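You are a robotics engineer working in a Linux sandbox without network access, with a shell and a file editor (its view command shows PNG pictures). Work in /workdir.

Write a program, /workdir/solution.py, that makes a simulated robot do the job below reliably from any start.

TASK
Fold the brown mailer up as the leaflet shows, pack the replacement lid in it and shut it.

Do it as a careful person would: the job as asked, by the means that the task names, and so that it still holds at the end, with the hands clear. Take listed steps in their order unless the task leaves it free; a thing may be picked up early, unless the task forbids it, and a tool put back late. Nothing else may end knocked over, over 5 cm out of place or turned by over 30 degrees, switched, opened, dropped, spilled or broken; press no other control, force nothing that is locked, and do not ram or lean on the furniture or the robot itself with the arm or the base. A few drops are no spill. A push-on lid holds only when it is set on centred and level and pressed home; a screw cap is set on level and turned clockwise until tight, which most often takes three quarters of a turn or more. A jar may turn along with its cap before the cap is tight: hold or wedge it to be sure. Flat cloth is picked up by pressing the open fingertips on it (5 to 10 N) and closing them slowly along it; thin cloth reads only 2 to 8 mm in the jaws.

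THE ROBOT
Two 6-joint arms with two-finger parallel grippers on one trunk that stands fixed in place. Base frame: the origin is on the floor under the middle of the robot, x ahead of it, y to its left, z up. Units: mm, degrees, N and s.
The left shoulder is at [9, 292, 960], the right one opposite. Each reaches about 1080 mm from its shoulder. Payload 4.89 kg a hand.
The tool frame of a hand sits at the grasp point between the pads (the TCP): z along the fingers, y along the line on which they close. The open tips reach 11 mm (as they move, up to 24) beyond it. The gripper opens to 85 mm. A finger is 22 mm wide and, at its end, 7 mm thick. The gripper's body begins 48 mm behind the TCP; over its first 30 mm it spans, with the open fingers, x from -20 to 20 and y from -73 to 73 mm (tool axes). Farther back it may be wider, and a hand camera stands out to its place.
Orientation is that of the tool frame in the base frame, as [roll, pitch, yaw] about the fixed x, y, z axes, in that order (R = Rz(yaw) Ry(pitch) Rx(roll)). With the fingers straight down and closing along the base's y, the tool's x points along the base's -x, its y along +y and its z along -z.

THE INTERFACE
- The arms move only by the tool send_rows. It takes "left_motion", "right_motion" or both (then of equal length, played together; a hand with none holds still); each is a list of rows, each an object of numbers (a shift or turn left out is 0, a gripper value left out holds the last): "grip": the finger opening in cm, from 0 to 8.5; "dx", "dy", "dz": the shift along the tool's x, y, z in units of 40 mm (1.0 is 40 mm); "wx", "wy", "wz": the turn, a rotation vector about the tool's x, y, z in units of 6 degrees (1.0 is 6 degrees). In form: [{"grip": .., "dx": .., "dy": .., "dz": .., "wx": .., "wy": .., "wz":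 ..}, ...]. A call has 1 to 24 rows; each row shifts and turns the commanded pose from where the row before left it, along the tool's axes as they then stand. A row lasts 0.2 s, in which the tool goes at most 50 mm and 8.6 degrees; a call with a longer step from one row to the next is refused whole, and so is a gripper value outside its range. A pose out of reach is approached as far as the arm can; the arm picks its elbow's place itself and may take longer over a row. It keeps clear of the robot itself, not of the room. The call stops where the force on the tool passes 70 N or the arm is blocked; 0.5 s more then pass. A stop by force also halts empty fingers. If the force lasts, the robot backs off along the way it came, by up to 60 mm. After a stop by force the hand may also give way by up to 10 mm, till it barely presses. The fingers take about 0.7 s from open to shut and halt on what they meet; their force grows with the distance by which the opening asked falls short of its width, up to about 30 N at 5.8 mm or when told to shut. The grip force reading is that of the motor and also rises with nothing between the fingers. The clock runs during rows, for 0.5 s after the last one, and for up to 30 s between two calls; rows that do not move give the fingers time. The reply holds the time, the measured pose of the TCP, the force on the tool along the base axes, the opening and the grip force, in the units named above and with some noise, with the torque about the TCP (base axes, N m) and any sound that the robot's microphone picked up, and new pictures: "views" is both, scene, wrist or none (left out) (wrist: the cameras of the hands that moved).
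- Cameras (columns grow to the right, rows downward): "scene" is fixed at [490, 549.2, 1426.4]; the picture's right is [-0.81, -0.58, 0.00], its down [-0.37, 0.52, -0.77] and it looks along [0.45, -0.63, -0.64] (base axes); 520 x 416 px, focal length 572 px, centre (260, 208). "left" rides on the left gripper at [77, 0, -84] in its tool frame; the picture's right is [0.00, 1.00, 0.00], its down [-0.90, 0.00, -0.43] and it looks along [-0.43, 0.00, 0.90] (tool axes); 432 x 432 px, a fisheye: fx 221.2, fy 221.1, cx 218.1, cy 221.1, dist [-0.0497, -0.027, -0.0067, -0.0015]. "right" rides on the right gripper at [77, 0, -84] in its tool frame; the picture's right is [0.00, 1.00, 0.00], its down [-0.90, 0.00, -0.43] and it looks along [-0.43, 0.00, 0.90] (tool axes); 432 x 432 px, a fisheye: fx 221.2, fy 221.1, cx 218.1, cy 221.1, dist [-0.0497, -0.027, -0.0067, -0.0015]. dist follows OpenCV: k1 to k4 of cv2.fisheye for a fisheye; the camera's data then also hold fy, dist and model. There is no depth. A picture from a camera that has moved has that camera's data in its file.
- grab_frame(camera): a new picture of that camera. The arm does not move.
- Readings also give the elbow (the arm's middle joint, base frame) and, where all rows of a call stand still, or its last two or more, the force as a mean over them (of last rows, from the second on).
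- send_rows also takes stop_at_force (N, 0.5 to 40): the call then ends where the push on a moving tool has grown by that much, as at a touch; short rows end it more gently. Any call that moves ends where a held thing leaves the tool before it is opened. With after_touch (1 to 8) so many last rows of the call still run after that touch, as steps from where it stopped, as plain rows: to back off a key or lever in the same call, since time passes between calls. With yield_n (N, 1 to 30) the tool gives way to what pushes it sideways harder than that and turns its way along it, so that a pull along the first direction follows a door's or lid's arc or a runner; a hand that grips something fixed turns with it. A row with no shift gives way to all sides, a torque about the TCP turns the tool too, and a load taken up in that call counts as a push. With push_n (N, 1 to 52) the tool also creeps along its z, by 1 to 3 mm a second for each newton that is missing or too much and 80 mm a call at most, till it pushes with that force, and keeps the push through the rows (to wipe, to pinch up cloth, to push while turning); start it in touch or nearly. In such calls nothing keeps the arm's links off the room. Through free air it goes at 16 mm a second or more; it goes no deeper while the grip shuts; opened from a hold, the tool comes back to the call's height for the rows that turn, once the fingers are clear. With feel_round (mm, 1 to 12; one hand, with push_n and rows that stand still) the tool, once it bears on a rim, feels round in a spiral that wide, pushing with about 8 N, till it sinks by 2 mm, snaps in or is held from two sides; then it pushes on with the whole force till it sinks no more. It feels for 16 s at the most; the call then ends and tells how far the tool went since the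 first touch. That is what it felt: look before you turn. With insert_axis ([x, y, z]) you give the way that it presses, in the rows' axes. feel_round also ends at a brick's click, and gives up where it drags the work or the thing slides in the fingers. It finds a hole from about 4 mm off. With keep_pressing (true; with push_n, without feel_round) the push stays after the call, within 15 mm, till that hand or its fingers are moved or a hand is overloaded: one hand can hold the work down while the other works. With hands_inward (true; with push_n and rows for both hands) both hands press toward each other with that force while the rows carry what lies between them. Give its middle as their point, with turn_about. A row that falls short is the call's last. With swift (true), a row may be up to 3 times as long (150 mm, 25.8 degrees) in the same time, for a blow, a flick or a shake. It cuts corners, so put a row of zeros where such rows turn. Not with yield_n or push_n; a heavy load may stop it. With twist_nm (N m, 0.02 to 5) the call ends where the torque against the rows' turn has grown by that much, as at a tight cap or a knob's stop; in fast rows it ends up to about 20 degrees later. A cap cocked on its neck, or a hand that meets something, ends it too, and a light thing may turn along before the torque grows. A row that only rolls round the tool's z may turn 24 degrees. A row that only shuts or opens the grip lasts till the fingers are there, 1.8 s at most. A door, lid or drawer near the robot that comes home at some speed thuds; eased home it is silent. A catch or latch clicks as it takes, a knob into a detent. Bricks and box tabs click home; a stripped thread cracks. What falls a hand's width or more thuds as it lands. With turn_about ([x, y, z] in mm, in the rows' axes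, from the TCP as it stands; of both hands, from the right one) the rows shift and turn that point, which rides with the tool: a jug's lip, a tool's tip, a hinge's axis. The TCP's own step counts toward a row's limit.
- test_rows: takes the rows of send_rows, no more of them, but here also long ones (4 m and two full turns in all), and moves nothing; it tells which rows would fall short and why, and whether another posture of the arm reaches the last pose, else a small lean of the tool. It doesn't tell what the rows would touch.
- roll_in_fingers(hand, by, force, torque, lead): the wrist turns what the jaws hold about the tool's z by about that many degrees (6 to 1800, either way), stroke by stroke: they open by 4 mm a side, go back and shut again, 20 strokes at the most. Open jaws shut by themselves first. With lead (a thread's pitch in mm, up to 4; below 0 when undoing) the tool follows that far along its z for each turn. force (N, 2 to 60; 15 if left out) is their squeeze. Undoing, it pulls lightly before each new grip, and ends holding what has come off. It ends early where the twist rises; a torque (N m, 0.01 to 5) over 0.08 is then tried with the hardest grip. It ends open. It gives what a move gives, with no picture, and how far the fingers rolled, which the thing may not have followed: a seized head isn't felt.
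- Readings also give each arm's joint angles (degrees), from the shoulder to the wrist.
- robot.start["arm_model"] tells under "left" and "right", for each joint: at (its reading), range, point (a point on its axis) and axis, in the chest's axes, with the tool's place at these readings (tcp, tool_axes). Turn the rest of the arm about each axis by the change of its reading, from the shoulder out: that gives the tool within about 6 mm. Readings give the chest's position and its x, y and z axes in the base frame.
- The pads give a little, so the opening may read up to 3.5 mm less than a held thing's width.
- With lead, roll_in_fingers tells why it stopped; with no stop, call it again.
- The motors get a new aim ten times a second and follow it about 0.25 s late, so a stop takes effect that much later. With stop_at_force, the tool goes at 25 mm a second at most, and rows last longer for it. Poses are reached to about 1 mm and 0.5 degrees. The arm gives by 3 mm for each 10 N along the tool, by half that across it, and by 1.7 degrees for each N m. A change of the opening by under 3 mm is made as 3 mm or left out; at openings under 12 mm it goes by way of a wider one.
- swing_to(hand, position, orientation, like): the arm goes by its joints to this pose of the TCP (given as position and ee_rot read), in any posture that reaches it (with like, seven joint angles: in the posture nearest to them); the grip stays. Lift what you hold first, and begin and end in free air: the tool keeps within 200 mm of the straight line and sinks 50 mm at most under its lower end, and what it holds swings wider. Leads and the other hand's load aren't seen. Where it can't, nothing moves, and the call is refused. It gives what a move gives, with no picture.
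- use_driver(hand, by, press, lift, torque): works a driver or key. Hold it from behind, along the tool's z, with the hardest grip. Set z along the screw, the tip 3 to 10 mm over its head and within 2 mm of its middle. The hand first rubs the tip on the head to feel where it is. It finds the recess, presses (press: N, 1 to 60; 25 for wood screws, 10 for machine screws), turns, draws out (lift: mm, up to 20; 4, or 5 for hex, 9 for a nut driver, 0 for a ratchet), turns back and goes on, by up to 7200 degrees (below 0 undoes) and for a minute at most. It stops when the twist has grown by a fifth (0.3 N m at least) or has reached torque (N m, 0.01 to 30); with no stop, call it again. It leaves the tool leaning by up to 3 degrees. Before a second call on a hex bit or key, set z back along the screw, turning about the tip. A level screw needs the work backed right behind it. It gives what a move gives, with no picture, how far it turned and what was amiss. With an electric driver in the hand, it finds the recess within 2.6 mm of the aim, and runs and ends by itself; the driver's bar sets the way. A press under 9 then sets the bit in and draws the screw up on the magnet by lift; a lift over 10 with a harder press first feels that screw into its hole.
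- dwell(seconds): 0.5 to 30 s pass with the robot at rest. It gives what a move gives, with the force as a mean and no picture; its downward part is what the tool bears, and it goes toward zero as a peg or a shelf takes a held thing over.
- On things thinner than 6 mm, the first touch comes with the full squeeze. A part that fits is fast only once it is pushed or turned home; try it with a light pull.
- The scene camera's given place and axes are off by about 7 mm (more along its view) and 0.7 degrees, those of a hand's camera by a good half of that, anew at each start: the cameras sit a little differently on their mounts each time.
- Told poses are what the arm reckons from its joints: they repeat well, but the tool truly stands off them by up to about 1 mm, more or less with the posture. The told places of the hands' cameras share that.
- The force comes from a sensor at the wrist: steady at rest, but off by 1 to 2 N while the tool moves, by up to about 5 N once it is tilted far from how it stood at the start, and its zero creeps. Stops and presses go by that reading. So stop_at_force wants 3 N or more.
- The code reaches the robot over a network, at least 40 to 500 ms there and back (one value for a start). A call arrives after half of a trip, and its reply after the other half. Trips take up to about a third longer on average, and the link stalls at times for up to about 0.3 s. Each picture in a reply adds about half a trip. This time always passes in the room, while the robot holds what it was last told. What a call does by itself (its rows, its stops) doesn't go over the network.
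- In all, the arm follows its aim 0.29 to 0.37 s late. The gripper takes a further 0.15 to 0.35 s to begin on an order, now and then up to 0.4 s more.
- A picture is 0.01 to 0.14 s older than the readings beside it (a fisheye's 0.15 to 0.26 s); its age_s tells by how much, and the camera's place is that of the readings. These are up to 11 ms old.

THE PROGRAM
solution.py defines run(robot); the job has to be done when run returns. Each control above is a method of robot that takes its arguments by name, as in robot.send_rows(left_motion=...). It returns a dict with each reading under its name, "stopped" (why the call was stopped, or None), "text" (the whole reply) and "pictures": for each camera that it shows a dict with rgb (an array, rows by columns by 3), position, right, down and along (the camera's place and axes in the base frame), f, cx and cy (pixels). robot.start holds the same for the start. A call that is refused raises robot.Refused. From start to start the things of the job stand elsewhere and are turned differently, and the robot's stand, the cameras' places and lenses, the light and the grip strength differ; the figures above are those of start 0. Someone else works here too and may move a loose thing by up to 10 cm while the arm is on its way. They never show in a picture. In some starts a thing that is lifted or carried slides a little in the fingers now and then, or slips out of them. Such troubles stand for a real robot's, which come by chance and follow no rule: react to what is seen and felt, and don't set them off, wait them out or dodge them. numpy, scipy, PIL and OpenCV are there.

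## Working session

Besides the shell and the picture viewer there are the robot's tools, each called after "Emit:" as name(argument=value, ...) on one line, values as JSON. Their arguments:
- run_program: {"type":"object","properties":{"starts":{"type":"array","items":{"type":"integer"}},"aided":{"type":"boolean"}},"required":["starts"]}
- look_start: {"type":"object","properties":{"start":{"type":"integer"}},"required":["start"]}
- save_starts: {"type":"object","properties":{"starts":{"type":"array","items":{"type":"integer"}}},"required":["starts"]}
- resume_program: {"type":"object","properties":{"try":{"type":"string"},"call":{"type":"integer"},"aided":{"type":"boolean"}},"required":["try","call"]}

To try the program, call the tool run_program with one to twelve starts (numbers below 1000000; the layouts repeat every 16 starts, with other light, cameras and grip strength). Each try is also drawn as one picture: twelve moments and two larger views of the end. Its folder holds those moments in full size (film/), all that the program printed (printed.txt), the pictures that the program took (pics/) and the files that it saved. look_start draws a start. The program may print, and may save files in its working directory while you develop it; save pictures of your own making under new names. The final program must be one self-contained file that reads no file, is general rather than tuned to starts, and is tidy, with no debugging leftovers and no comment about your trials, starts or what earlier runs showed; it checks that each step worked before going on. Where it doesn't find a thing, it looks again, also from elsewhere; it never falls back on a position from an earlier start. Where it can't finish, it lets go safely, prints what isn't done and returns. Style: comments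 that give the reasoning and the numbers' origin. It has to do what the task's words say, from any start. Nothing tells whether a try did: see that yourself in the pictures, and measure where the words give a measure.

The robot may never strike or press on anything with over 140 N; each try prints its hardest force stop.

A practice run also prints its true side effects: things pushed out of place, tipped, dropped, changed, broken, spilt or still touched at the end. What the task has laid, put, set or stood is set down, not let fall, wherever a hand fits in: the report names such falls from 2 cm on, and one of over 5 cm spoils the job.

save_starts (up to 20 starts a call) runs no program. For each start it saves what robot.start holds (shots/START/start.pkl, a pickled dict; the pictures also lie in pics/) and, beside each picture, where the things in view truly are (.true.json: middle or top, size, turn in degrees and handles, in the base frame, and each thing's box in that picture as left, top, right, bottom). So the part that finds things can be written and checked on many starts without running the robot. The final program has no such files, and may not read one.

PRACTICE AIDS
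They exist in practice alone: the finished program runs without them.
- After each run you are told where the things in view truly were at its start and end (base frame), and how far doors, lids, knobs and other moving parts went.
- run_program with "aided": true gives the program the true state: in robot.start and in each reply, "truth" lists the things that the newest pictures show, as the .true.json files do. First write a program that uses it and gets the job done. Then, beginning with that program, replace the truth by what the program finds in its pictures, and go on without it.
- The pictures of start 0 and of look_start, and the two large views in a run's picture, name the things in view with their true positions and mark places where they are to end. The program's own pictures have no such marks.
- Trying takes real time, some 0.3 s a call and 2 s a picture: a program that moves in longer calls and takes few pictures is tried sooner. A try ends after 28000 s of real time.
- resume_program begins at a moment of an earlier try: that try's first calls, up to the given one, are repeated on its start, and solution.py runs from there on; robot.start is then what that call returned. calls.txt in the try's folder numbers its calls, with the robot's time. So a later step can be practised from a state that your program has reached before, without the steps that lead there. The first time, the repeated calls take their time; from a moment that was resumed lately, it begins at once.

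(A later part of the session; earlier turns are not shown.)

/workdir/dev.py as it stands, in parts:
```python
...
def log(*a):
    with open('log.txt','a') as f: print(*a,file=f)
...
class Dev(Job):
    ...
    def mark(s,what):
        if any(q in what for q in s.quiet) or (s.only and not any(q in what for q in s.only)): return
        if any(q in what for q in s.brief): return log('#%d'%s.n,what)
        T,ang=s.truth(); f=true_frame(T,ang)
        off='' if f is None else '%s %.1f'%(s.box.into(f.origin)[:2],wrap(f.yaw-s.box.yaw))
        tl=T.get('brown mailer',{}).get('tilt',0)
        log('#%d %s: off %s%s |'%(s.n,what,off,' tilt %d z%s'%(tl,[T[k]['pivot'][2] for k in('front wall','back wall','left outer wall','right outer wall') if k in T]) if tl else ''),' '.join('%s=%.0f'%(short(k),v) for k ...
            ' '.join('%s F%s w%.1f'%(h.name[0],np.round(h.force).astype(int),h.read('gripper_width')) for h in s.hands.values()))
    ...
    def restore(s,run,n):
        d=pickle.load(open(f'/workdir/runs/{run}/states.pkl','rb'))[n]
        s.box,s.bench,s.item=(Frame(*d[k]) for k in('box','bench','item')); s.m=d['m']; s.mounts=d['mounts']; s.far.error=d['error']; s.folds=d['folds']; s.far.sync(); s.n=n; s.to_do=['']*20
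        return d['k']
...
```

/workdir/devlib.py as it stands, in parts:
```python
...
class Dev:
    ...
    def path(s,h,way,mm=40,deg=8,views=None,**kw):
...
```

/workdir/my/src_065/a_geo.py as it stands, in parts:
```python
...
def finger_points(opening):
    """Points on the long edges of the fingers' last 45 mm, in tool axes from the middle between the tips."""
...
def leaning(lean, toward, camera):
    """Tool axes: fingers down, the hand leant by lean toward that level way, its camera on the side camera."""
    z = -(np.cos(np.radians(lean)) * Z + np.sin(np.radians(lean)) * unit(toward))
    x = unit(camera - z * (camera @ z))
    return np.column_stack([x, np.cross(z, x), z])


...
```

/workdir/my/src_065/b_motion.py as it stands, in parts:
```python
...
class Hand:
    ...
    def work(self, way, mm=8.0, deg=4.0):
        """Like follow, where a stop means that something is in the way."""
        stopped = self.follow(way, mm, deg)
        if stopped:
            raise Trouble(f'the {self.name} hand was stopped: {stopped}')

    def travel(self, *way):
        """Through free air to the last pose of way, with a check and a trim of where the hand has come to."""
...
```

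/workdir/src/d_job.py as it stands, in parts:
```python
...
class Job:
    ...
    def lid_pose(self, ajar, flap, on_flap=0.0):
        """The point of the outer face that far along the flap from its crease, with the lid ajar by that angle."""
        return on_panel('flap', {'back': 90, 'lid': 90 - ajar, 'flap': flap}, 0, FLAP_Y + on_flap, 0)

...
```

```bash
cd /workdir && sed -n 278,605p src/d_job.py
```

```text
        Gives the lid's place in the tool's axes, or None.
        """
        hand, middle = self.hands[s], self.box.into(self.item.origin)
        lever = turn(Z, self.item.yaw - self.box.yaw) @ X
        ways = [turn(Z, self.m * a) @ ahead for a in (0, -15, 15, -30, 30, 45)]  # the lever blocks 74 degrees of them
        way = next(w for w in ways if abs(w @ lever) > 0.6)
        R = leaning(lean, way, way)
        tip = middle + (3 + 11 * np.sin(np.radians(lean))) * Z - way * 8 * np.tan(np.radians(lean))
        hand.travel((vec(*tip[:2], 220), R, 85), (tip + 45 * Z, R))
        if not hand.feel(-45 * Z, 4) or hand.true_tip[2] < tip[2] + 3:
            hand.work([(tip, R, ITEM_WIDTH - 7)] * 6)
            self.mark(f'item gripped {hand.read("gripper_width")}')
            if self.holds_item(s):
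                return R.T @ (middle - tip)
        self.release_item(s)
        return None

    def holds_item(self, s):
        return abs(self.hands[s].read('gripper_width') - ITEM_WIDTH + 1) < 3.5

    def release_item(self, s, opening=85):
        hand = self.hands[s]
        hand.work([(hand.tip, hand.axes, opening)] * 4)
        hand.sync()
        hand.shift(-90 * hand.axes[:, 2], 25)

    def carry_item(self, s, way, opening=85):
        """Carries the lid along way, which ends just above its place, and sets it down, unless it slips out."""
        hand = self.hands[s]
        stopped = hand.follow(way, 15, 5, carrying=True)
        if self.holds_item(s):
            hand.feel(-(hand.tip[2] + 2) * Z, 3)
        self.mark(f'item carried {stopped} {self.holds_item(s)}')
        self.release_item(s, opening)

    def item_in_the_way(self):
        item = self.bench.into(self.item.origin)[:2]
        return depth_in_blank(item) > 0 or gap_to_blank(np.zeros(3), item) < 100

    def park_item(self):
        """Sets the lid aside if it lies where the blank has to go; True if it had to."""
        hand = self.near
        for tries in range(5):
            self.find_item()
            measured = self.item_in_the_way() and self.measure_item(self.m)
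            if not self.item_in_the_way():
                return tries > 0
            held = self.take_item(self.m, 0, self.toward_arm(self.m, self.box.into(self.item.origin))) if measured else None
            if held is not None:
                pose, item = self.box_on_bench(), self.bench.into(self.item.origin)
                side = -np.sign(pose[0]) if abs(pose[0]) > 50 else np.sign(item[0])  # away from where the blank comes
                tip = self.box.into(self.bench.out([side * 215, 280, 0])) - hand.axes @ held
                self.carry_item(self.m, [(p + 14 * Z, hand.axes) for p in (hand.tip, tip)])
            self.find_flat_blank()
        raise Trouble('the replacement lid could not be set aside')

    # ------------------------------------------------------------ folding

    def hold_base(self, s, x, y, R, force=32):
        """Sets the shut fingers on the base panel and keeps it pressed to the table."""
        hand = self.hands[s]
        tip = vec(x, y, CARD - (finger_points(0) @ R.T)[:, 2].min())
        hand.travel((tip + 8 * Z - 110 * R[:, 2], R, 0), (tip + 8 * Z, R))
        if not hand.feel(-16 * Z, 4):
            raise Trouble('the base panel was not felt')
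        hand.press(force)

    def let_go_base(self, s):
        hand = self.hands[s]
        hand.shift(-22 * hand.pressing_way(), 5)
        hand.sync()
        hand.shift(-110 * hand.axes[:, 2], 30)
        self.rest(s)

    def sweep(self, s, name, way, back_to):
        """Folds a panel along the poses of way, holds it while the crease sets and eases it back."""
        if self.hands[s].follow(way, stop_at_force=9):  # a crease alone resists with 3 N at most
            raise Trouble(f'the {name} jammed')
        self.note(self.robot.dwell(seconds=9))
        self.mark(f'{name} held')
        self.hands[s].work(way[:back_to:-1], 15)

    def overfold(self, s, name, R, x, y, first, last):
        """Folds the front or back wall far past upright, so that it springs back to upright.

        From 135 degrees on the ears bear on the side walls and have to be bent back.  That takes some 20 N,
        under which the arm gives, so the last part goes by the measured pose.
        """
        hand, angles = self.hands[s], steps(first, last, 6)
        way = [(pushing(name, {name: a}, R, x, y), R) for a in angles]
        hand.work(way)
        down = placed(name, {name: last})[0] @ Z
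        for _ in range(6):
            missing = min((way[-1][0] - hand.true_tip) @ down, 0.4 * (30 + hand.force @ down))
            hand.work([(hand.tip + 0.7 * missing * down, R)] * 8, 3)
        self.mark(f'{name} held {hand.true_tip} {way[-1][0]}')
        return [pose for pose, a in zip(way, angles) if a > 72][::-1]

    def pinch_flap(self, x):
        """Gets the flap, which lies flat on the table, upright between the fingers; False if it slipped away."""
        hand, R = self.near, leaning(7, Y, self.m * X)  # at 7 degrees the inner finger clears the card
        crease, outward = vec(x, FLAP_Y, 0), R[:, 1] * np.sign(R[1, 1])

        def arc(start, angle, rise):
            """The flap's edge sticks to the pad, so the hand has to go round the crease with it."""
            arm = vec(0, FLAP_END - FLAP_Y, 0) if rise else start + hand.opening / 2 * outward - crease
            arm = turn(X, rise) @ arm
            hand.work([(start + turn(X, a) @ arm - arm, R) for a in steps(0, angle, 5)], 2)

        # First the very tip, riding on the table, lifts the edge and leaves the flap ajar.
        start = vec(x, FLAP_END + 7, 8) - 15 * outward
        hand.travel((start + 100 * Z, R, 30), (start, R))
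        if not hand.feel(-14 * Z, 4):
            raise Trouble('the table was not felt')
        hand.shift(-0.3 * Z)
        if hand.bear(-Y, 9, 22):
            self.mark('edge')
            arc(hand.tip, 55, 0)
            self.note(self.robot.dwell(seconds=3))
            self.mark('flap lifted')
        # Then the middle of the pad takes it further, and shutting the fingers sets it upright.
        start = vec(x, FLAP_END + 8, 4) - 28 * outward
        hand.travel((vec(x, FLAP_END - 18, 52), R), (start + 55 * Z, R, 56), (start, R))
        if hand.bear(-Y, 3.5, 24):
            self.mark('edge 2')
            arc(hand.tip, 38, 20)
            self.mark('flap up')
            tip = crease + R[:, 2] / R[2, 2] * (hand.tip[2] - 3)
            hand.work([(tip, R, 30)] * 3 + [(tip, R, 0)] * 5)
            self.mark('flap gripped')
            if hand.read('gripper_width') > 1.5:
                return True
        hand.work([(hand.tip + 60 * Z, R, 30)], 10)
        return False

    def pull_up_back(self):
        """Swings the pinched flap over the back crease with a light pull, which keeps the lid in line."""
        hand, hinge = self.near, vec(self.near.tip[0], BACK_Y, CARD / 2)
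        held = (hand.tip[2] - CARD / 2) / -hand.axes[2, 2]
        radius, rest = hand.tip[1] + held * hand.axes[1, 2] - BACK_Y, hand.force * [0, 0, 1]

        def pose(angle):
            R = leaning(7 - angle / 8, Y, self.m * X)
            return hinge + radius * turn(X, angle) @ Y - held * R[:, 2], R

        for angle in range(0, 120, 15):
            pull = (rest - hand.force) @ turn(X, angle) @ Y
            radius += np.clip(0.5 * (3.5 - pull), -4, 1.2)
            hand.work([pose(angle + a) for a in (5, 10, 15)], 10)
        self.note(self.robot.dwell(seconds=7))
        self.mark(f'chain {pull:.1f} {radius:.1f}')
        hand.work([pose(a) for a in steps(115, 80, 10)], 15)
        hand.grip(40)
        hand.sync()
        hand.shift(45 * Z, 20)

    def raise_back(self):
        m, hand = self.m, self.near
        way = unit(self.toward_arm(-m, 0 * Z) - Y)
        self.hold_base(-m, -m * 15, -5, leaning(55, way, way))
        if self.folds.get('back', 0) < 45:
            if not any(self.pinch_flap(x) for x in (0, 25, -25, 0)):
                raise Trouble('the flap could not be lifted off the table')
            self.pull_up_back()
        self.mark('chain free')
        R = leaning(32, Y, m * X)
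        hand.travel((vec(m * 60, 150, 265), leaning(0, Y, m * X), 0), (vec(m * 60, 235, 200), leaning(5, Y, m * X)),
                    (vec(m * 20, 215, 60), leaning(18, Y, m * X)), (vec(m * 20, 120, 35), R))
        back = self.overfold(m, 'back', R, m * 20, BACK_Y + 45, 60, 153)
        hand.work(back + [(vec(m * 20, 100, 50), R)], 15)
        self.mark('back done')
        hand.travel((vec(m * 60, 140, 60), R), (vec(m * 220, 130, 200), leaning(10, Y, m * X)))
        self.rest(m)
        self.let_go_base(-m)

    def raise_front(self):
        m, hand = self.m, self.far
        self.hold_base(m, m * 45, 24, leaning(30, vec(m, -0.6, 0), -Y))
        R, x, y = leaning(45, -Y, -Y), -m * 40, FRONT_Y - 45
        first = pushing('front', {}, R, x, y)
        hand.travel((first + vec(0, -45, 60), R, 0), (first + vec(0, -45, -3), R), (first + vec(0, 0, -3), R))
        back = self.overfold(-m, 'front', R, x, y, 0, 149)
        hand.work(back + [(back[-1][0] - 60 * R[:, 2], R)], 15)
        self.mark('front done')
        self.rest(-m)
        self.let_go_base(m)

    def worker(self, side):
        """The hand that can lean out over that side: its own, unless that arm is at full stretch already."""
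        return side if self.bench.into(self.arm_base(side))[1] > -700 else -side

    def steady_base(self, s, x):
        """Hand s holds the base down, from over the front wall."""
        self.hold_base(s, x, 27, leaning(42, -Y, -Y))

    def square_wall(self, s, name, R, x, y):
        """Folding the ears leaves their wall leaning out; pushes it back until the ears stand on the base."""
        hand = self.hands[s]
        start, end = (pushing(name, {name: angle}, R, x, y) for angle in (62, 104))
        hand.travel((start, R))
        if not hand.feel(end - start, 3.5):
            raise Trouble(f'the {name} wall was not felt')
        self.mark(f'{name} squared {hand.true_tip} {pushing(name, {name: 92}, R, x, y)}')
        hand.work([(start, R)], 6)

    def fold_ears(self, side, last):
        s = self.worker(side)
        hand, mirror = self.hands[s], vec(side, 1, 1)

        def axes(lean, toward, camera=-100):
            return leaning(lean, mirror * [*heading(toward), 0], mirror * [*heading(camera), 0])

        def pose(x, y, z, *tilt):
            return vec(x, y, z) * mirror, axes(*tilt)

        def on_ear(wall, angle, *tilt):
            """The push starts low and far out: higher up it would tilt the wall in, and dig the ear into the side panel."""
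            name, R = (f'{wall} ear', side), axes(*tilt)
            x, y = np.interp(angle, [45, 90], [131, 127]), np.interp(angle, [45, 90], [71, 78])
            folds = {wall: np.interp(angle, [90, 150], [89, 81]), name: angle}  # past 90 degrees it leans the wall out
            return pushing(name, folds, R, side * x, y if wall == 'back' else -y), R

        waiting = pose(160, -20, 270, 20, 0, -80)
        hand.travel((*waiting, 0))
        self.steady_base(-s, -side * (38 if side == self.m else 70))  # the far side's ears come first
        tilt = 15 if s == side == self.m else 28, 10, -63  # the near arm is folded up tightly on its own side
        hand.travel(pose(150, -60, 130, *tilt), pose(152, -95, 70, *tilt), pose(140, -106, 30, *tilt),
                    pose(118, -106, 20, *tilt))
        self.sweep(s, 'front ear', [on_ear('front', a, *tilt) for a in steps(-32, 154, 8)], 13)
        self.mark('front ear done')
        if last:
            hand.travel(pose(118, -45, 85, *tilt), pose(85, -90, 80, *tilt))
            self.square_wall(s, 'front', axes(*tilt), side * 74, FRONT_Y - 44)
            hand.travel(pose(85, -90, 85, *tilt))
        # The hand's lean swings round with the back ear, and its narrow side faces the wing above it.
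        camera = (0, -62) if s == side else (-170, -102)
        hand.travel(pose(140, -30, 100, 25, 0, -90), pose(168, 30, 90, 28, 0, camera[0]),
                    pose(160, 75, 50, 32, 10, camera[0]), pose(146, 104, 28, 36, 25, camera[0]),
                    pose(120, 104, 22, 42, 32, camera[0]))
        marks = -20, 10, 45, 85, 150
        self.sweep(s, 'back ear', [on_ear('back', a, np.interp(a, [60, 150], [42, 32]),
                                          np.interp(a, marks, [30, 18, -4, -25, -32]), np.interp(a, [50, 130], camera))
                                   for a in steps(-32, 154, 8)], 13)
        hand.work([pose(135, 15, 60, 30, -5, camera[1]), pose(150, -10, 120, 22, 0, -90)], 15)
        self.mark('back ear done')
        if last:
            around = [pose(215, 20, 130, 10, 0, -60), pose(215, 170, 110, 12, 60, -10), pose(150, 195, 50, 22, 85, 0),
                      pose(45, 165, 32, 28, 90, 0), pose(40, 112, 30, 42, 90, 0)]
            hand.travel(*around)
            self.square_wall(s, 'back', around[-1][1], side * 40, BACK_Y + 35)
            hand.travel(*around[::-1])
        hand.travel(waiting)
        self.let_go_base(-s)
        self.rest(s)

    def raise_side(self, side):
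        """Lifts an outer side wall by its front edge, where that overhangs the table."""
        way = vec(-0.3 * side, -1, 0) if side == self.m else -Y  # keeps the near wrist off its own shoulder
        hand, name, R = self.hands[side], ('outer', side), leaning(36, way, -Y)
        first = pushing(name, {}, R, side * 135, -57)
        waiting = first + vec(0, -10, 130), leaning(25, way, -Y)
        hand.travel((*waiting, 0))
        self.steady_base(-side, -side * 36)
        hand.travel((first + vec(0, -22, 30), R), (first + vec(0, -18, -3), R), (first - 3 * Z, R))
        self.sweep(side, 'side wall', [(pushing(name, {name: a}, R, side * 135, -57), R) for a in steps(0, 90, 6)], 5)
        hand.shift(-25 * Y, 15)
        self.mark('outer done')
        hand.travel(waiting)
        self.let_go_base(-side)
        self.rest(side)

    def grip_wall(self, s, side):
        """Hand s takes a finished side wall from above; the shutting jaws also draw the box square."""
        hand, R = self.hands[s], leaning(30, -Y, -Y)
        tip = vec(side * 90, 8, 36)
        hand.travel((tip - 130 * R[:, 2], R, 40), (tip, R))
        hand.work([(tip, R, 0)] * 2)
        if not 6 < hand.read('gripper_width') < 13:
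            raise Trouble('the side wall is not between the fingers')

    def let_go_wall(self, s):
        hand = self.hands[s]
        hand.work([(hand.tip, hand.axes, 40)])
        hand.sync()
        hand.shift(-130 * hand.axes[:, 2], 30)
        self.rest(s)

    def roll_side(self, side, second):
        """Rolls the inner wall over the ears and latches its tabs in the base."""
        s = self.worker(side)
        hand, mirror = self.hands[s], vec(side, 1, 1)

        def pad(at, x, z, lean, width):
            """The inner (at = -1) or outer (at = 1) pad's tip at x, z."""
            across = vec(np.cos(np.radians(lean)), 0, -np.sin(np.radians(lean)))
            return (vec(x, 0, z) - at * width / 2 * across) * mirror, leaning(lean, side * X, -Y), width

        def roll_over():
            """The inner finger gets under the slanting, straight wall, stands it up and lays its upper half level."""
            hand.travel(pad(-1, 222, 150, 10, 46), pad(-1, 222, 45, 10, 46))
            hand.work([pad(-1, *p, 46) for p in ((180, 48, 12), (160, 75, 16), (140, 92, 22), (122, 100, 26), (101, 101, 30))])
            hand.work([pad(-1, x, z, 30, 46) for x, z in ((85, 101), (70, 95), (60, 82), (56, 66))], 5)

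        def catch_again():
            """A wall that has sprung back is a hook: the outer pad stands it up under the inner finger."""
            hand.travel(pad(1, 185, 130, 20, 70), pad(1, 165, 25, 40, 70))
            hand.work([pad(1, 112, 25, 40, 70), pad(1, 101, 33, 38, 66), pad(1, 95.5, 40, 32, 52)], 5)

        waiting = pad(-1, 150, 270, 12, 46)
        hand.travel(waiting)
        if second:
            self.grip_wall(-s, -side)
        else:
            self.steady_base(-s, -side * 38)
        for entry in (roll_over, catch_again, catch_again):
            self.clicks = 0
            entry()
            self.mark('inner level')
            for z, lean, width in ((32, 25, 46), (24, 20, 42), (16, 13, 37), (12, 6, 32)):
                hand.work([pad(1, 95.5, z + 3, lean, width)] * 2 + [pad(1, 95.5, z, lean, width)], 3, 2)
            self.mark('inner down')
            # The tabs now meet the base.  Pinched right behind them they slide on, and prise the top strip up.
            for z in np.arange(12, 19, 0.7):
                width = float(hand.read('gripper_width'))
                if width < 12:
                    break
                tip, R, _ = pad(1, 96.5, z, 0, width - 2)
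```

```bash
cd /workdir && cat src/a_geo.py src/b_motion.py
```

```text
"""Fold a roll-end mailer from its flat blank, pack the replacement lid and shut it.

Box frame: origin on the table under the middle of the base panel, x to the right,
y from the front wall to the lid, z up.  Units are mm, degrees and N.
"""
import re

import cv2
import numpy as np
from scipy.optimize import least_squares
from scipy.spatial.transform import Rotation

X, Y, Z = np.eye(3)
TABLE = 740.0  # height of the table top


class Trouble(Exception):
    """A step could not be brought to its end."""


def vec(*v):
    return np.array(v, float)


def unit(v):
    return np.asarray(v, float) / np.linalg.norm(v)


def turn(axis, deg):
    return cv2.Rodrigues(unit(axis) * np.radians(deg))[0]


def wrap(deg):
    return (deg + 180.0) % 360.0 - 180.0


def steps(a, b, step):
    """From a to b, both included, in equal steps no longer than step."""
    return np.linspace(a, b, int(np.ceil(abs(b - a) / step)) + 1)


# ---------------------------------------------------------------- the blank

CARD = 3.0  # thickness; the creases turn about its middle
FRONT_Y, BACK_Y, LID_Y, FLAP_Y, FLAP_END = -56.5, 56.5, 114.7, 224.3, 276.0
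SIDE_X, EAR_X, WING_X, TOP_X, INNER_X = 93.3, 89.8, 81.8, 151.4, 158.2


def _mirrored(half):
    return half + [(-x, y) for x, y in half[::-1]]


def _panels():
    """name: (parent, point on the crease, way out from it, convex outline), all as the blank lies flat.

    The outlines were measured on rectified close-ups of the blank.  A side's panels are named (part, +-1).
    """
    p = {
        'base': (None, None, None, _mirrored([(SIDE_X, FRONT_Y), (SIDE_X, BACK_Y)])),
        'front': ('base', (0, FRONT_Y), -Y, _mirrored([(90.5, -114.8), (90.5, FRONT_Y)])),
        'back': ('base', (0, BACK_Y), Y, _mirrored([(90.5, BACK_Y), (90.5, LID_Y)])),
        'lid': ('back', (0, LID_Y), Y, _mirrored([(83.2, LID_Y), (83.2, FLAP_Y)])),
        'flap': ('lid', (0, FLAP_Y), Y, _mirrored([(77.7, FLAP_Y), (77.7, 252), (75.9, 261.2), (70.7, 269),
                                                   (62.9, 274.2), (53.7, FLAP_END)])),
    }
    ear = [(EAR_X, 59), (140.5, 59), (143, 62), (143, 96.6), (118, 111), (EAR_X, 112.5)]
    wing = [(WING_X, 116.3), (95, 120), (106.5, 128), (120, 143.6), (131.6, 163.3), (131.6, 200.6), (WING_X, 218.1)]
    for s in (1, -1):
        def side(outline, f=1):
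            return [(s * x, f * y) for x, y in outline]

        def strip(x0, y0, x1, y1):
            return side([(x0, -y0), (x1, -y1), (x1, y1), (x0, y0)])

        p['front ear', s] = ('front', (s * EAR_X, -86), s * X, side(ear, -1))
        p['back ear', s] = ('back', (s * EAR_X, 86), s * X, side(ear))
        p['wing', s] = ('lid', (s * WING_X, 167), s * X, side(wing))
        p['outer', s] = ('base', (s * SIDE_X, 0), s * X, strip(SIDE_X, 57.7, TOP_X, 57.7))
        p['top', s] = (('outer', s), (s * TOP_X, 0), s * X, strip(TOP_X, 53.6, INNER_X, 53.5))
        p['inner', s] = (('top', s), (s * INNER_X, 0), s * X, strip(INNER_X, 53.5, 214.7, 51))
    return p


PANELS = _panels()


def placed(name, folds):
    """(Q, t) such that Q @ p + t is where the flat blank's point p of that panel is at these fold angles."""
    parent, point, out, _ = PANELS[name]
    if parent is None:
        return np.eye(3), np.zeros(3)
    Q, t = placed(parent, folds)
    own, pivot = turn(np.cross(out, Z), folds.get(name, 0.0)), vec(*point, CARD / 2)
    return Q @ own, Q @ (pivot - own @ pivot) + t


def on_panel(name, folds, x, y, z=CARD / 2):
    Q, t = placed(name, folds)
    return np.stack(np.broadcast_arrays(x, y, z), -1) @ Q.T + t


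def depth_in(outline, xy):
    """How far the points lie inside a convex outline; below 0 outside."""
    a = np.asarray(outline, float)
    edge = np.roll(a, -1, 0) - a
    normal = edge[:, ::-1] * [-1, 1] / np.linalg.norm(edge, axis=1)[:, None]
    normal *= np.sign(normal[0] @ (a.mean(0) - a[0]))
    return (xy @ normal.T - (a * normal).sum(1)).min(-1)


# ---------------------------------------------------------------- the gripper

def tip_length(opening):
    """How far the fingertips stand beyond the TCP: they swing on links of 57 mm."""
    return np.sqrt(57.15 ** 2 - (opening / 2 - 5) ** 2) - 33.3


def finger_points(opening):
    """Points on the long edges of the fingers' last 45 mm, in tool axes from the middle between the tips."""
    back = np.arange(0, 45, 0.5)
    thick = np.interp(back, [0, 5, 8, 38, 48], [6.5, 7, 13, 13, 30])
    wide = np.interp(back, [0, 2, 38, 45], [9.5, 11, 11, 13.5])
    return np.vstack([np.column_stack([sx * wide, sy * (opening / 2 + f * thick), -back])
                      for sx in (-1, 0, 1) for sy in (-1, 1) for f in (0, 1)])


def leaning(lean, toward, camera):
    """Tool axes: fingers down, the hand leant by lean toward that level way, its camera on the side camera."""
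    z = -(np.cos(np.radians(lean)) * Z + np.sin(np.radians(lean)) * unit(toward))
    x = unit(camera - z * (camera @ z))
    return np.column_stack([x, np.cross(z, x), z])


def pushing(name, folds, R, x, y):
    """Where the shut tips stand when they are under the point x, y of a panel and the fingers just bear on it."""
    Q, _ = placed(name, folds)
    points = finger_points(0) @ (Q.T @ R).T
    over = depth_in(PANELS[name][3], points[:, :2] + [x, y]) > 0
    return on_panel(name, folds, x, y, -points[over, 2].max())


# ---------------------------------------------------------------- moving the hands

class Frame:
    """A level frame on the table top."""

    def __init__(self, x=0.0, y=0.0, yaw=0.0):
        self.origin, self.yaw, self.axes = vec(x, y, TABLE), float(yaw), turn(Z, yaw)

    def out(self, p):
        return np.asarray(p, float) @ self.axes.T + self.origin

    def into(self, p):
        return (np.asarray(p, float) - self.origin) @ self.axes

    def moved(self, x=0.0, y=0.0, yaw=0.0):
        return Frame(*self.out([x, y, 0])[:2], self.yaw + yaw)


class Hand:
    """One arm.  Its poses are those of the middle between the fingertips, in the job's current box frame."""

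    def __init__(self, job, name):
        self.job, self.name = job, name
        self.opening = min(85.0, self.read('gripper_width'))
        self.error = np.zeros(3)  # by how much this arm's told places differ from the other's
        self.sync()

    def read(self, what):
        return np.array(self.job.readings[f'{self.name}_{what}'], float)

    def measured(self):
        return self.read('position') - self.error, Rotation.from_euler('xyz', self.read('ee_rot'), degrees=True).as_matrix()

    def sync(self):
        """Rows are relative; an unloaded arm is where it was told to be, so its reading renews the bookkeeping."""
        self.aim = self.measured()

    def _in_box(self, pose):
        p, R = pose
        return self.job.box.into(p + R[:, 2] * tip_length(self.opening)), self.job.box.axes.T @ R

    @property
    def tip(self):
        return self._in_box(self.aim)[0]

    @property
    def axes(self):
        return self._in_box(self.aim)[1]

    @property
    def true_tip(self):
        return self._in_box(self.measured())[0]

    @property
    def force(self):
        return self.read('ft_force') @ self.job.box.axes

    def send(self, rows, **options):
        return self.job.note(self.job.robot.send_rows(**{f'{self.name}_motion': rows}, **options))

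    def follow(self, way, mm=8.0, deg=4.0, carrying=False, **options):
        """Goes through the (tip, axes[, opening]) of way at mm and deg a row; tells why it stopped, if it did."""
        box, (p, R), opening = self.job.box, self.aim, self.opening
        rows, after = [], []
        for k, (tip, axes, *grip) in enumerate(way):
            least = 1 + int(abs(grip[0] - opening) ** 0.5 * 0.7) if grip else 1  # rows that the fingers need
            opening = grip[0] if grip else opening
            R_end = box.axes @ axes
            p_end = box.out(tip) - R_end[:, 2] * tip_length(opening)
            spin = Rotation.from_matrix(R.T @ R_end).as_rotvec()
            n = max(least, int(np.ceil(max(np.linalg.norm(p_end - p) / mm, np.degrees(np.linalg.norm(spin)) / deg))))
            shift = (p_end - p) / n
            for _ in range(n):
                row = dict(zip(('dx', 'dy', 'dz', 'wx', 'wy', 'wz'),
                               map(float, [*R.T @ shift / 40, *np.degrees(spin) / n / 6])))
                if grip:
                    row['grip'] = opening / 10
                p, R = p + shift, R @ Rotation.from_rotvec(spin / n).as_matrix()
                rows.append(row)
                after.append(((p, R), opening, k))
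        for i in range(0, len(rows), 24):
            stopped = self.send(rows[i:i + 24], **options)['stopped']
            row = re.search(r'row (\d+)', stopped or '')
            self.aim, self.opening, k = after[i + int(row.group(1)) - 1 if row else min(i + 24, len(rows)) - 1]
            if stopped:
                self.sync()
                if 'left the tool' in stopped and not carrying:  # card that has only brushed the pads
                    return self.follow(way[k:], mm, deg, **options)
                return stopped
        return None

    def work(self, way, mm=8.0, deg=4.0):
        """Like follow, where a stop means that something is in the way."""
        stopped = self.follow(way, mm, deg)
        if stopped:
            raise Trouble(f'the {self.name} hand was stopped: {stopped}')

    def travel(self, *way):
        """Through free air to the last pose of way, with a check and a trim of where the hand has come to."""
        tip, axes = way[-1][:2]
        self.work([*way, (tip, axes)], 40, 8)
        for _ in range(3):
            self.sync()
            off = np.linalg.norm(self.tip - tip)
            if off < 0.5:
                return
            self.work([(tip, axes)] * 2, 20, 4)
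        self.sync()
        if np.linalg.norm(self.tip - tip) > 3:
            raise Trouble(f'the {self.name} hand cannot reach its place')

    def shift(self, by, mm=8.0):
        self.work([(self.tip + by, self.axes)], mm)

    def grip(self, opening):
        self.send([{'grip': opening / 10}] * 4)
        self.opening = opening
        return float(self.read('gripper_width'))

    def feel(self, by, force=3.0):
        """Creeps by that much at most; True if it touched something on the way."""
        return bool(self.follow([(self.tip + by, self.axes)], 2.0, stop_at_force=force))

    def bear(self, way, force, limit):
        """Steps along way until the resting hand pushes that much harder; False if limit mm did not get it there."""
        before, gone = self.force, 0.0
        while gone < limit:
            missing = force - (before - self.force) @ way
            if missing < 0.6:
                return True
            step = min(0.45 * missing, 3.0)  # the arm and fingers give by about 0.45 mm a newton
            self.shift(step * way)
            gone += step
        return False

    def pressing_way(self):
        """The arm is stiffest along the tool: a leaning hand has to creep a little backward to push straight down."""
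        return unit(-Z - 0.25 * self.axes[:, 2] * [1, 1, 0])

    def press(self, force):
        """Bears down with that force until this hand is moved again."""
        way = self.axes.T @ self.pressing_way()
        self.send([{}] * 5, push_n=force, keep_pressing=True, insert_axis=[float(v) for v in way])
        self.sync()
```

```bash
cd /workdir && ls runs | tail -8; cat runs/070_start24/log.txt | tail -40 | cut -c1-260; cat sheet.py; cat brief; cat solution.py
```

```text
066_start25
067_start25
068_start26
069_start26
070_start24
070_start25
070_start26
070_start30
#78 push from [-152.8   46.3    0.2]
#92 push from [ 0.4 27.3  0.2]
#102 push from [3.8 2.5 0.1]
   item [ 19.5  25.5 -67. ] at [189.2 304.2]
#135 survey far 0.83 [-2.8 -1.8  0. ] [ 1.  -2.1  3.6  0.1 -0.2 -0.1]
#139 READY bench [556.  329.7 740. ] -44.7148761180285
#225 DONE 0 raising the ba | m 0.92 0.58 0.56 0.55 | err [-1.4  1.3  0.2] | bench [3.8 1.4 0.5] | back=88(88) lid=-7(-7) flap=2(3) Lbe=-23(-23) Rbe=-25(-23)
#261 DONE 1 raising the fr | m 0.86 0.85 0.73 0.72 | err [-1.2  1.4  0.3] | bench [4.1 1.9 0.7] | front=87(87) Lfe=-12(-12) Rfe=-12(-12)
#309 DONE 2 folding the fi | m 0.92 0.91 0.88 0.84 | err [-1.2  1.2  0.2] | bench [3.7 1.9 0.7] | Rfe=85(88) Rbe=90(92) front=80(80) back=76(77)
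#377 DONE 3 folding the ot | m 0.95 0.95 0.93 0.89 | err [-1.1  1.1  0.2] | bench [4.1 1.4 0.4] | Lfe=85(86) Lbe=93(90) front=88(87) back=89(89)
#421 DONE 4 raising a side | m 0.95 0.95 0.95 0.94 | err [-0.9  0.8  0.4] | bench [4.  1.8 0.2] | Lo=49(48)
#458 DONE 5 raising a side | m 0.95 0.95 0.95 0.95 | err [-1.3  1.1  0.2] | bench [4.6 2.  0.7] | Ro=48(47)
   STOP stopped in row 6 (left hand): the held thing left the tool; the commanded pose is now the measured one
   STOP stopped in row 6 (left hand): the held thing left the tool; the commanded pose is now the measured one
   STOP stopped in row 7 (left hand): the held thing left the tool; the commanded pose is now the measured one
   TEXT heard: click, click
#520 DONE 6 rolling a side | m 0.92 0.92 0.71 0.75 | err [-0.7  1.1  0.1] | bench [4.3 1.4 0.6] | Ro=90(90) Rt=95(91) Ri=85(88) front=87(87) back=88(89)
   STOP stopped in row 6 (left hand): the held thing left the tool; the commanded pose is now the measured one
   STOP stopped in row 6 (left hand): the held thing left the tool; the commanded pose is now the measured one
   TEXT heard: click, click
#588 DONE 7 rolling a side | m 0.90 0.90 0.78 0.72 | err [-0.7  0.6  0.3] | bench [ 2.9 -0.3  0.9] | Lo=88(90) Lt=94(93) Li=85(86) front=90(89) back=88(89)
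#632 DONE 8 folding a wing | m 0.89 0.85 0.83 0.80 | err [-1.2  1.1  0.3] | bench [2.6 1.  1. ] | Rw=97(96)
#672 DONE 9 folding a wing | m 0.89 0.84 0.81 0.80 | err [-0.9  0.9  0.6] | bench [2.7 1.6 1.2] | Lw=100(96)
#710 DONE 10 folding the tu | m 0.92 0.92 0.86 0.75 | err [-1.1  1.4  0.1] | bench [ 0.4 35.3  1.3] | lid=-4(-5) flap=52(54)
   item [  3.1  -7.1 -67. ] at [222.3 288.8]
   meas True [ 3.3 -1.5 -7. ]
#728 item gripped 58.4
   MOVED replacement lid [907.0, 374.0, 759.0] [729.0, 250.0, 784.0]
   MOVED replacement lid [729.0, 250.0, 784.0] [567.0, 345.0, 826.0]
   MOVED replacement lid [567.0, 345.0, 826.0] [571.0, 349.0, 776.0]
   MOVED replacement lid [571.0, 349.0, 776.0] [571.0, 349.0, 759.0]
#732 item carried None True
#746 item in box [np.float32(1.0), np.float32(1.0)]
#762 DONE 11 packing the re | m 0.93 | err [-1.3  0.9  0.2] | bench [ 0.3 34.9  1.4] | 
#787 DONE 12 lowering the l | m 0.91 0.91 0.63 0.63 | err [-1.   2.   0.3] | bench [ 0.6 40.3  1.4] | lid=44(45) flap=67(67)
#833 FAILED 13 tucking the fl | m 0.52 0.60 0.85 0.85 | err [-1.2  1.5  0.2] | bench [ 1.3 42.9  2.2] | lid=36(36) flap=72(71)
#883 FAILED 13 tucking the fl | m 0.51 0.60 0.86 0.87 | err [-1.1  1.4  0.2] | bench [ 1.9 45.2  3.3] | lid=36(36) flap=73(72)
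#937 FAILED 13 tucking the fl | m 0.52 0.60 0.85 0.85 | err [-1.1  1.1  0.2] | bench [ 2.  47.5  3.6] | lid=36(36) flap=73(72)
TROUBLE it failed three times
#940 trouble: off [ 1.2 -1. ] -0.1 | Li=86 Lo=90 Lt=93 Lw=95 Ri=92 Rt=87 Rw=96 back=90 flap=72 front=89 lid=36 | l F[3 0 0] w0.0 r F[0 0 0] w36.4
import sys,glob,json,cv2,numpy as np
# sheet.py run a b [cams] : contact sheet of pictures a..b (python slice over each camera's pictures)
run,a,b=sys.argv[1],int(sys.argv[2]),int(sys.argv[3]) or None; cams=sys.argv[4].split(',') if len(sys.argv)>4 else ['scene','left','right']
rows=[]
for c in cams:
    ims=[]
    for f in sorted(glob.glob(f'runs/{run}/pics/*_{c}.png'),key=lambda f:int(f.split('/')[-1].split('_')[0]))[a:b]:
        im=cv2.imread(f); im=cv2.resize(im,(int(im.shape[1]*330/im.shape[0]),330)); im=im[:,(im.shape[1]-330)//2:][:,:330].copy()
        cv2.putText(im,f.split('/')[-1][:-4],(4,14),0,.5,(0,255,255)); ims.append(im)
    if ims: rows.append(np.hstack(ims))
w=max(r.shape[1] for r in rows)
cv2.imwrite('my/a.png',np.vstack([np.pad(r,((0,0),(0,w-r.shape[1]),(0,0))) for r in rows]))
#!/bin/bash
# brief N: compact logs of last N runs
for d in $(ls -d /workdir/runs/*/ | tail -${1:-1}); do echo $d; grep -v 'click, click$' $d/log.txt | python3 -c "
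import sys,re
o='';
for l in sys.stdin:
    l=l.strip()
    if 'push from' in l: o+=' p'+re.sub(r' +',' ',l.split('from ')[1]); continue
    if ' DONE ' in l:
        p=l.split('|'); o+=' #'+p[0].split()[0][1:]+'/'+p[0].split()[2]+':'+p[-1].rstrip()+(' m'+p[1].split()[1] if float(p[1].split()[1])<.86 else '')+';'; continue
    o+=' {'+l[:170]+'}'
print(o)"; done
import sys; sys.path.insert(0,'/workdir')
from dev import *
def run(robot):
    j=Dev(robot); j.quiet=('flat 1','item close 1','item 1'); j.only=('survey','item ','flat','trouble','push from')
    try: j.finish()
    except Trouble as e:
        log('TROUBLE',e); j.mark('trouble')
```

```bash
cd /workdir && for r in 070_start25 070_start26 070_start30; do echo $r; grep -E 'DONE 1[0-3]|FAILED' runs/$r/log.txt | cut -c1-200; done
cat > solution.py <<'E'
import sys; sys.path.insert(0,'/workdir')
from dev import *
def run(robot):
    j=Dev(robot); k=j.restore('070_start24',787)
    m, back, front = j.m, j.near, j.far
    R = leaning(18, vec(m * 0.82, 0.57, 0), m * X)
    points = finger_points(0) @ R.T
    stop = vec(0, BACK_Y + CARD / 2, 46) - min(points[points[:, 2] < 14], key=lambda p: p[1])
    around = [(stop + vec(m * 30, 30, 160), R), (stop + 20 * Y + 20 * Z, R), (stop + 8 * Y, R), (stop, R)]
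    back.travel(*around)
    j.mark('backed')
    R = leaning(25, -Y, -Y)
    def pose(ajar, flap):
        return j.lid_pose(ajar, flap, 35) + 10 * R[:, 0], R
    aside = vec(-m * 150, -110, 190), R, 36
    front.travel(aside)
    first = pose(52, 55)
    front.travel((first[0] + vec(-m * 90, -20, 10), R), first)
    j.mark('first')
    for p in ((42, 64), (35, 70), (32, 77), (31, 86), (32, 97), (34, 109), (28, 109), (24, 107)):
        front.work([pose(*p)],3); j.mark(f'{p} tip {front.true_tip} aim {pose(*p)[0]}')
        log('    item',j.T['replacement lid']['centre'])
E
```

```text
070_start25
#718 DONE 10 folding the tu | m 0.87 0.87 0.80 0.71 | err [ 2.8  1.4 -0.1] | bench [ 1.7 36.1  2. ] | lid=-4(-5) flap=52(54)
#775 DONE 11 packing the re | m 0.88 | err [ 2.8  1.5 -0.1] | bench [ 1.7 36.3  2. ] | 
#794 DONE 12 lowering the l | m 0.90 0.89 0.61 0.60 | err [ 2.9  0.8 -0.2] | bench [ 2.2 39.2  2.2] | lid=44(45) flap=69(67)
#844 DONE 13 tucking the fl | m 0.83 0.83 0.76 0.66 | err [ 2.5  0.6 -0.1] | bench [ 1.7 41.2  2.2] | lid=89(92) flap=81(88)
070_start26
#717 DONE 10 folding the tu | m 0.88 0.88 0.82 0.81 | err [-1.4  1.4  0.1] | bench [-8.8 35.9  2.8] | lid=-5(-7) flap=55(56)
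#773 DONE 11 packing the re | m 0.89 | err [-1.5  1.4  0.1] | bench [-9.  35.8  2.8] | 
#796 DONE 12 lowering the l | m 0.88 0.89 0.62 0.62 | err [-1.4  2.4  0.2] | bench [-8.6 41.6  3.1] | lid=45(45) flap=68(68)
#852 FAILED 13 tucking the fl | m 0.53 0.59 0.84 0.84 | err [-1.8  1.5  0.2] | bench [-8.7 44.2  3.8] | lid=37(36) flap=72(72)
#905 FAILED 13 tucking the fl | m 0.54 0.59 0.84 0.84 | err [-1.4  2.1  0.1] | bench [-7.5 47.9  4.9] | lid=36(36) flap=73(72)
#964 FAILED 13 tucking the fl | m 0.54 0.59 0.85 0.85 | err [-1.4  2.   0.3] | bench [-7.  51.3  5.3] | lid=36(36) flap=74(73)
070_start30
#726 DONE 10 folding the tu | m 0.87 0.88 0.80 0.80 | err [ 0.9  0.7 -0.2] | bench [ 7.  35.4  1.3] | lid=-4(-5) flap=53(54)
#782 DONE 11 packing the re | m 0.89 | err [ 0.7  0.6 -0.2] | bench [ 6.9 35.4  1.3] | 
#804 DONE 12 lowering the l | m 0.88 0.87 0.59 0.58 | err [ 0.7  1.  -0. ] | bench [ 6.8 38.2  1.5] | lid=44(45) flap=68(67)
#853 DONE 13 tucking the fl | m 0.86 0.86 0.74 0.64 | err [-0.8 -0.7  0. ] | bench [ 5.7 38.6  1.4] | lid=89(91) flap=80(88)
```

Emit:
resume_program(try="070_start24", call=787, aided=true)

```text
start 24: the program ran to its end; ended at 1607 s after 46 calls; force stops 0; side effects: post box flap is still touched; post box back is still touched; picture: runs/071_start24/film.png
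truly, at the start (base frame, mm): brown mailer middle [469.0, 646.0, 741.0], turned -37.0 degrees; replacement lid middle [594.0, 353.0, 756.0], turned 47.0 degrees; brown mailer inside top [471.0, 649.0, 743.0], turned -37.0 degrees; brown mailer left inner wall middle [320.0, 759.0, 741.0], turned to 0.0 degrees (shut 90.0, open 0.0); brown mailer left wall top middle [345.0, 739.0, 741.0], turned to 0.0 degrees (shut 90.0, open 0.0); brown mailer left outer wall middle [371.0, 720.0, 741.0], turned to -0.0 degrees (shut 90.0, open 0.0); brown mailer left back ear middle [428.0, 783.0, 741.0], turned to 0.0 degrees (shut 90.0, open 0.0); brown mailer left front ear middle [326.0, 648.0, 741.0], turned to -0.0 degrees (shut 90.0, open 0.0); brown mailer left lid wing middle [489.0, 844.0, 741.0], turned to 0.0 degrees (shut 90.0, open 0.0); brown mailer back wall middle [520.0, 715.0, 741.0], turned to -0.0 degrees (shut 90.0, open 0.0); brown mailer front wall middle [417.0, 578.0, 741.0], turned to 0.0 degrees (shut 90.0, open 0.0); brown mailer lid middle [571.0, 781.0, 741.0], turned to -0.0 degrees (shut 90.0, open 0.0); brown mailer tuck flap middle [619.0, 845.0, 741.0], turned to -0.0 degrees (shut 90.0, open 0.0); brown mailer right outer wall middle [566.0, 572.0, 741.0], turned to -0.0 degrees (shut 90.0, open 0.0); brown mailer right back ear middle [611.0, 644.0, 741.0], turned to 0.0 degrees (shut 90.0, open 0.0); brown mailer right front ear middle [510.0, 510.0, 741.0], turned to -0.0 degrees (shut 90.0, open 0.0)
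truly, at the end (base frame, mm): brown mailer middle [587.0, 359.0, 741.0], turned -43.0 degrees; replacement lid middle [577.0, 355.0, 759.0], turned 17.0 degrees; brown mailer tuck flap middle [554.0, 323.0, 825.0], turned to 100.8 degrees (shut 90.0, open 0.0); brown mailer back wall middle [626.0, 400.0, 771.0], turned to 91.0 degrees (shut 90.0, open 0.0); brown mailer front wall middle [549.0, 318.0, 770.0], turned to 89.8 degrees (shut 90.0, open 0.0); brown mailer lid middle [592.0, 364.0, 825.0], turned to 61.8 degrees (shut 90.0, open 0.0); brown mailer left lid wing middle [527.0, 411.0, 806.0], turned to 95.3 degrees (shut 90.0, open 0.0); brown mailer left back ear middle [543.0, 443.0, 769.0], turned to 89.5 degrees (shut 90.0, open 0.0); brown mailer right wall top middle [653.0, 297.0, 800.0], turned to 87.5 degrees (shut 90.0, open 0.0); brown mailer right inner wall middle [650.0, 300.0, 771.0], turned to 91.8 degrees (shut 90.0, open 0.0); brown mailer right outer wall middle [655.0, 295.0, 771.0], turned to 89.5 degrees (shut 90.0, open 0.0); brown mailer left wall top middle [522.0, 421.0, 799.0], turned to 92.9 degrees (shut 90.0, open 0.0); brown mailer left inner wall middle [525.0, 418.0, 771.0], turned to 86.4 degrees (shut 90.0, open 0.0); brown mailer left outer wall middle [519.0, 423.0, 771.0], turned to 89.5 degrees (shut 90.0, open 0.0); leaflet middle [790.0, 833.0, 873.0], turned -63.0 degrees
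truly, parts that move: brown mailer left inner wall turns from 90 (shut) to 0 (open) degrees: 0 at the start, 0 to 110 on the way, 86.4 at the end; brown mailer left wall top turns from 90 (shut) to 0 (open) degrees: 0 at the start, 0 to 99.6 on the way, 92.9 at the end; brown mailer left outer wall turns from 90 (shut) to 0 (open) degrees: -0 at the start, -0 to 90.4 on the way, 89.5 at the end; brown mailer left back ear turns from 90 (shut) to 0 (open) degrees: 0 at the start, -45.4 to 150.9 on the way, 89.5 at the end; brown mailer left front ear turns from 90 (shut) to 0 (open) degrees: -0 at the start, -27.1 to 144.5 on the way, 89.5 at the end; brown mailer left lid wing turns from 90 (shut) to 0 (open) degrees: 0 at the start, 0 to 160 on the way, 95.3 at the end; brown mailer back wall turns from 90 (shut) to 0 (open) degrees: -0 at the start, -0 to 151.1 on the way, 91 at the end; brown mailer front wall turns from 90 (shut) to 0 (open) degrees: 0 at the start, 0 to 146.1 on the way, 89.8 at the end
```

```bash
cd /workdir && cat runs/071_start24/log.txt | cut -c1-260; python3 sheet.py 071_start24 -5 0
```

```text
#794 backed: off [ 1. -2.] -0.3 | Lbe=90 Li=86 Lo=90 Lt=93 Lw=95 Rbe=90 Ri=92 Ro=90 Rt=88 Rw=96 back=91 flap=67 front=90 lid=45 | l F[ 2  1 -1] w0.0 r F[ 0 -1  0] w40.4
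#801 first: off [ 1. -2.] -0.3 | Lbe=90 Li=86 Lo=90 Lt=93 Lw=95 Ri=92 Ro=90 Rt=88 Rw=96 back=91 flap=67 front=90 lid=45 | l F[ 2  1 -1] w0.0 r F[0 0 0] w36.4
#805 (42, 64) tip [  0.1 -66.8 117. ] aim [  0.  -67.  117.1]: off [ 0.9 -2. ] -0.3 | Lbe=90 Li=86 Lo=90 Lt=93 Lw=95 Ri=92 Ro=90 Rt=88 Rw=96 back=91 flap=67 front=90 lid=46 | l F[ 1  1 -1] w0.0 r F[-1  0  0] w36.4
    item [574.0, 352.0, 759.0]
#809 (35, 70) tip [ -0.2 -71.9  99.2] aim [  0.  -71.9  99.5]: off [ 0.8 -0.6] -0.2 | Lbe=90 Li=86 Lo=90 Lt=93 Lw=95 Ri=92 Ro=90 Rt=88 Rw=96 back=91 flap=70 front=90 lid=53 | l F[ 2  1 -1] w0.0 r F[ 0 -1  1] w36.4
    item [575.0, 353.0, 759.0]
#813 (32, 77) tip [  0.6 -71.5  89.9] aim [  0.  -71.3  89.9]: off [1.2 2.3] 0.1 | Lbe=90 Li=86 Lo=90 Lt=93 Lw=95 Ri=92 Ro=90 Rt=88 Rw=96 back=91 flap=73 front=90 lid=56 | l F[ 2  1 -1] w0.0 r F[0 0 1] w36.4
    item [577.0, 354.0, 759.0]
#817 (31, 86) tip [ -0.1 -68.6  84.5] aim [  0.  -67.8  84.1]: off [0.9 2.3] 0.0 | Lbe=90 Li=86 Lo=90 Lt=93 Lw=95 Ri=92 Ro=90 Rt=88 back=91 flap=80 front=90 lid=57 | l F[ 1  2 -1] w0.0 r F[ 0 -2  1] w36.4
    item [577.0, 355.0, 759.0]
#821 (32, 97) tip [  0.5 -62.5  82.8] aim [  0.  -61.7  82.5]: off [1.3 2.6] 0.2 | Lbe=90 Li=86 Lo=90 Lt=93 Lw=95 Ri=92 Ro=90 Rt=88 back=91 flap=91 front=90 lid=56 | l F[ 2  3 -1] w0.0 r F[-1 -3  1] w36.4
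    item [577.0, 354.0, 759.0]
#825 (34, 109) tip [  0.1 -55.2  83.8] aim [  0.  -53.9  83.3]: off [1.2 2.5] 0.1 | Lbe=90 Li=86 Lo=90 Lt=93 Lw=95 Ri=92 Ro=90 Rt=88 Rw=96 back=91 flap=102 front=90 lid=54 | l F[ 1  3 -1] w0.0 r F[ 1 -3  2] w36.4
    item [577.0, 355.0, 759.0]
#829 (28, 109) tip [ -0.  -57.2  72.7] aim [  0.  -56.3  72.6]: off [1.1 2.6] 0.0 | Lbe=90 Li=86 Lo=90 Lt=93 Lw=95 Ri=92 Ro=90 Rt=88 Rw=96 back=91 flap=102 front=90 lid=60 | l F[ 1  3 -1] w0.0 r F[-1 -2  1] w36.4
    item [577.0, 355.0, 759.0]
#833 (24, 107) tip [  0.1 -59.1  66.9] aim [  0.  -58.4  65.5]: off [1.2 2.5] 0.1 | Lbe=90 Li=86 Lo=90 Lt=93 Lw=95 Ri=92 Ro=90 Rt=88 back=91 flap=101 front=90 lid=62 | l F[ 2  3 -1] w0.0 r F[ 0 -3  3] w36.4
    item [577.0, 355.0, 759.0]
```

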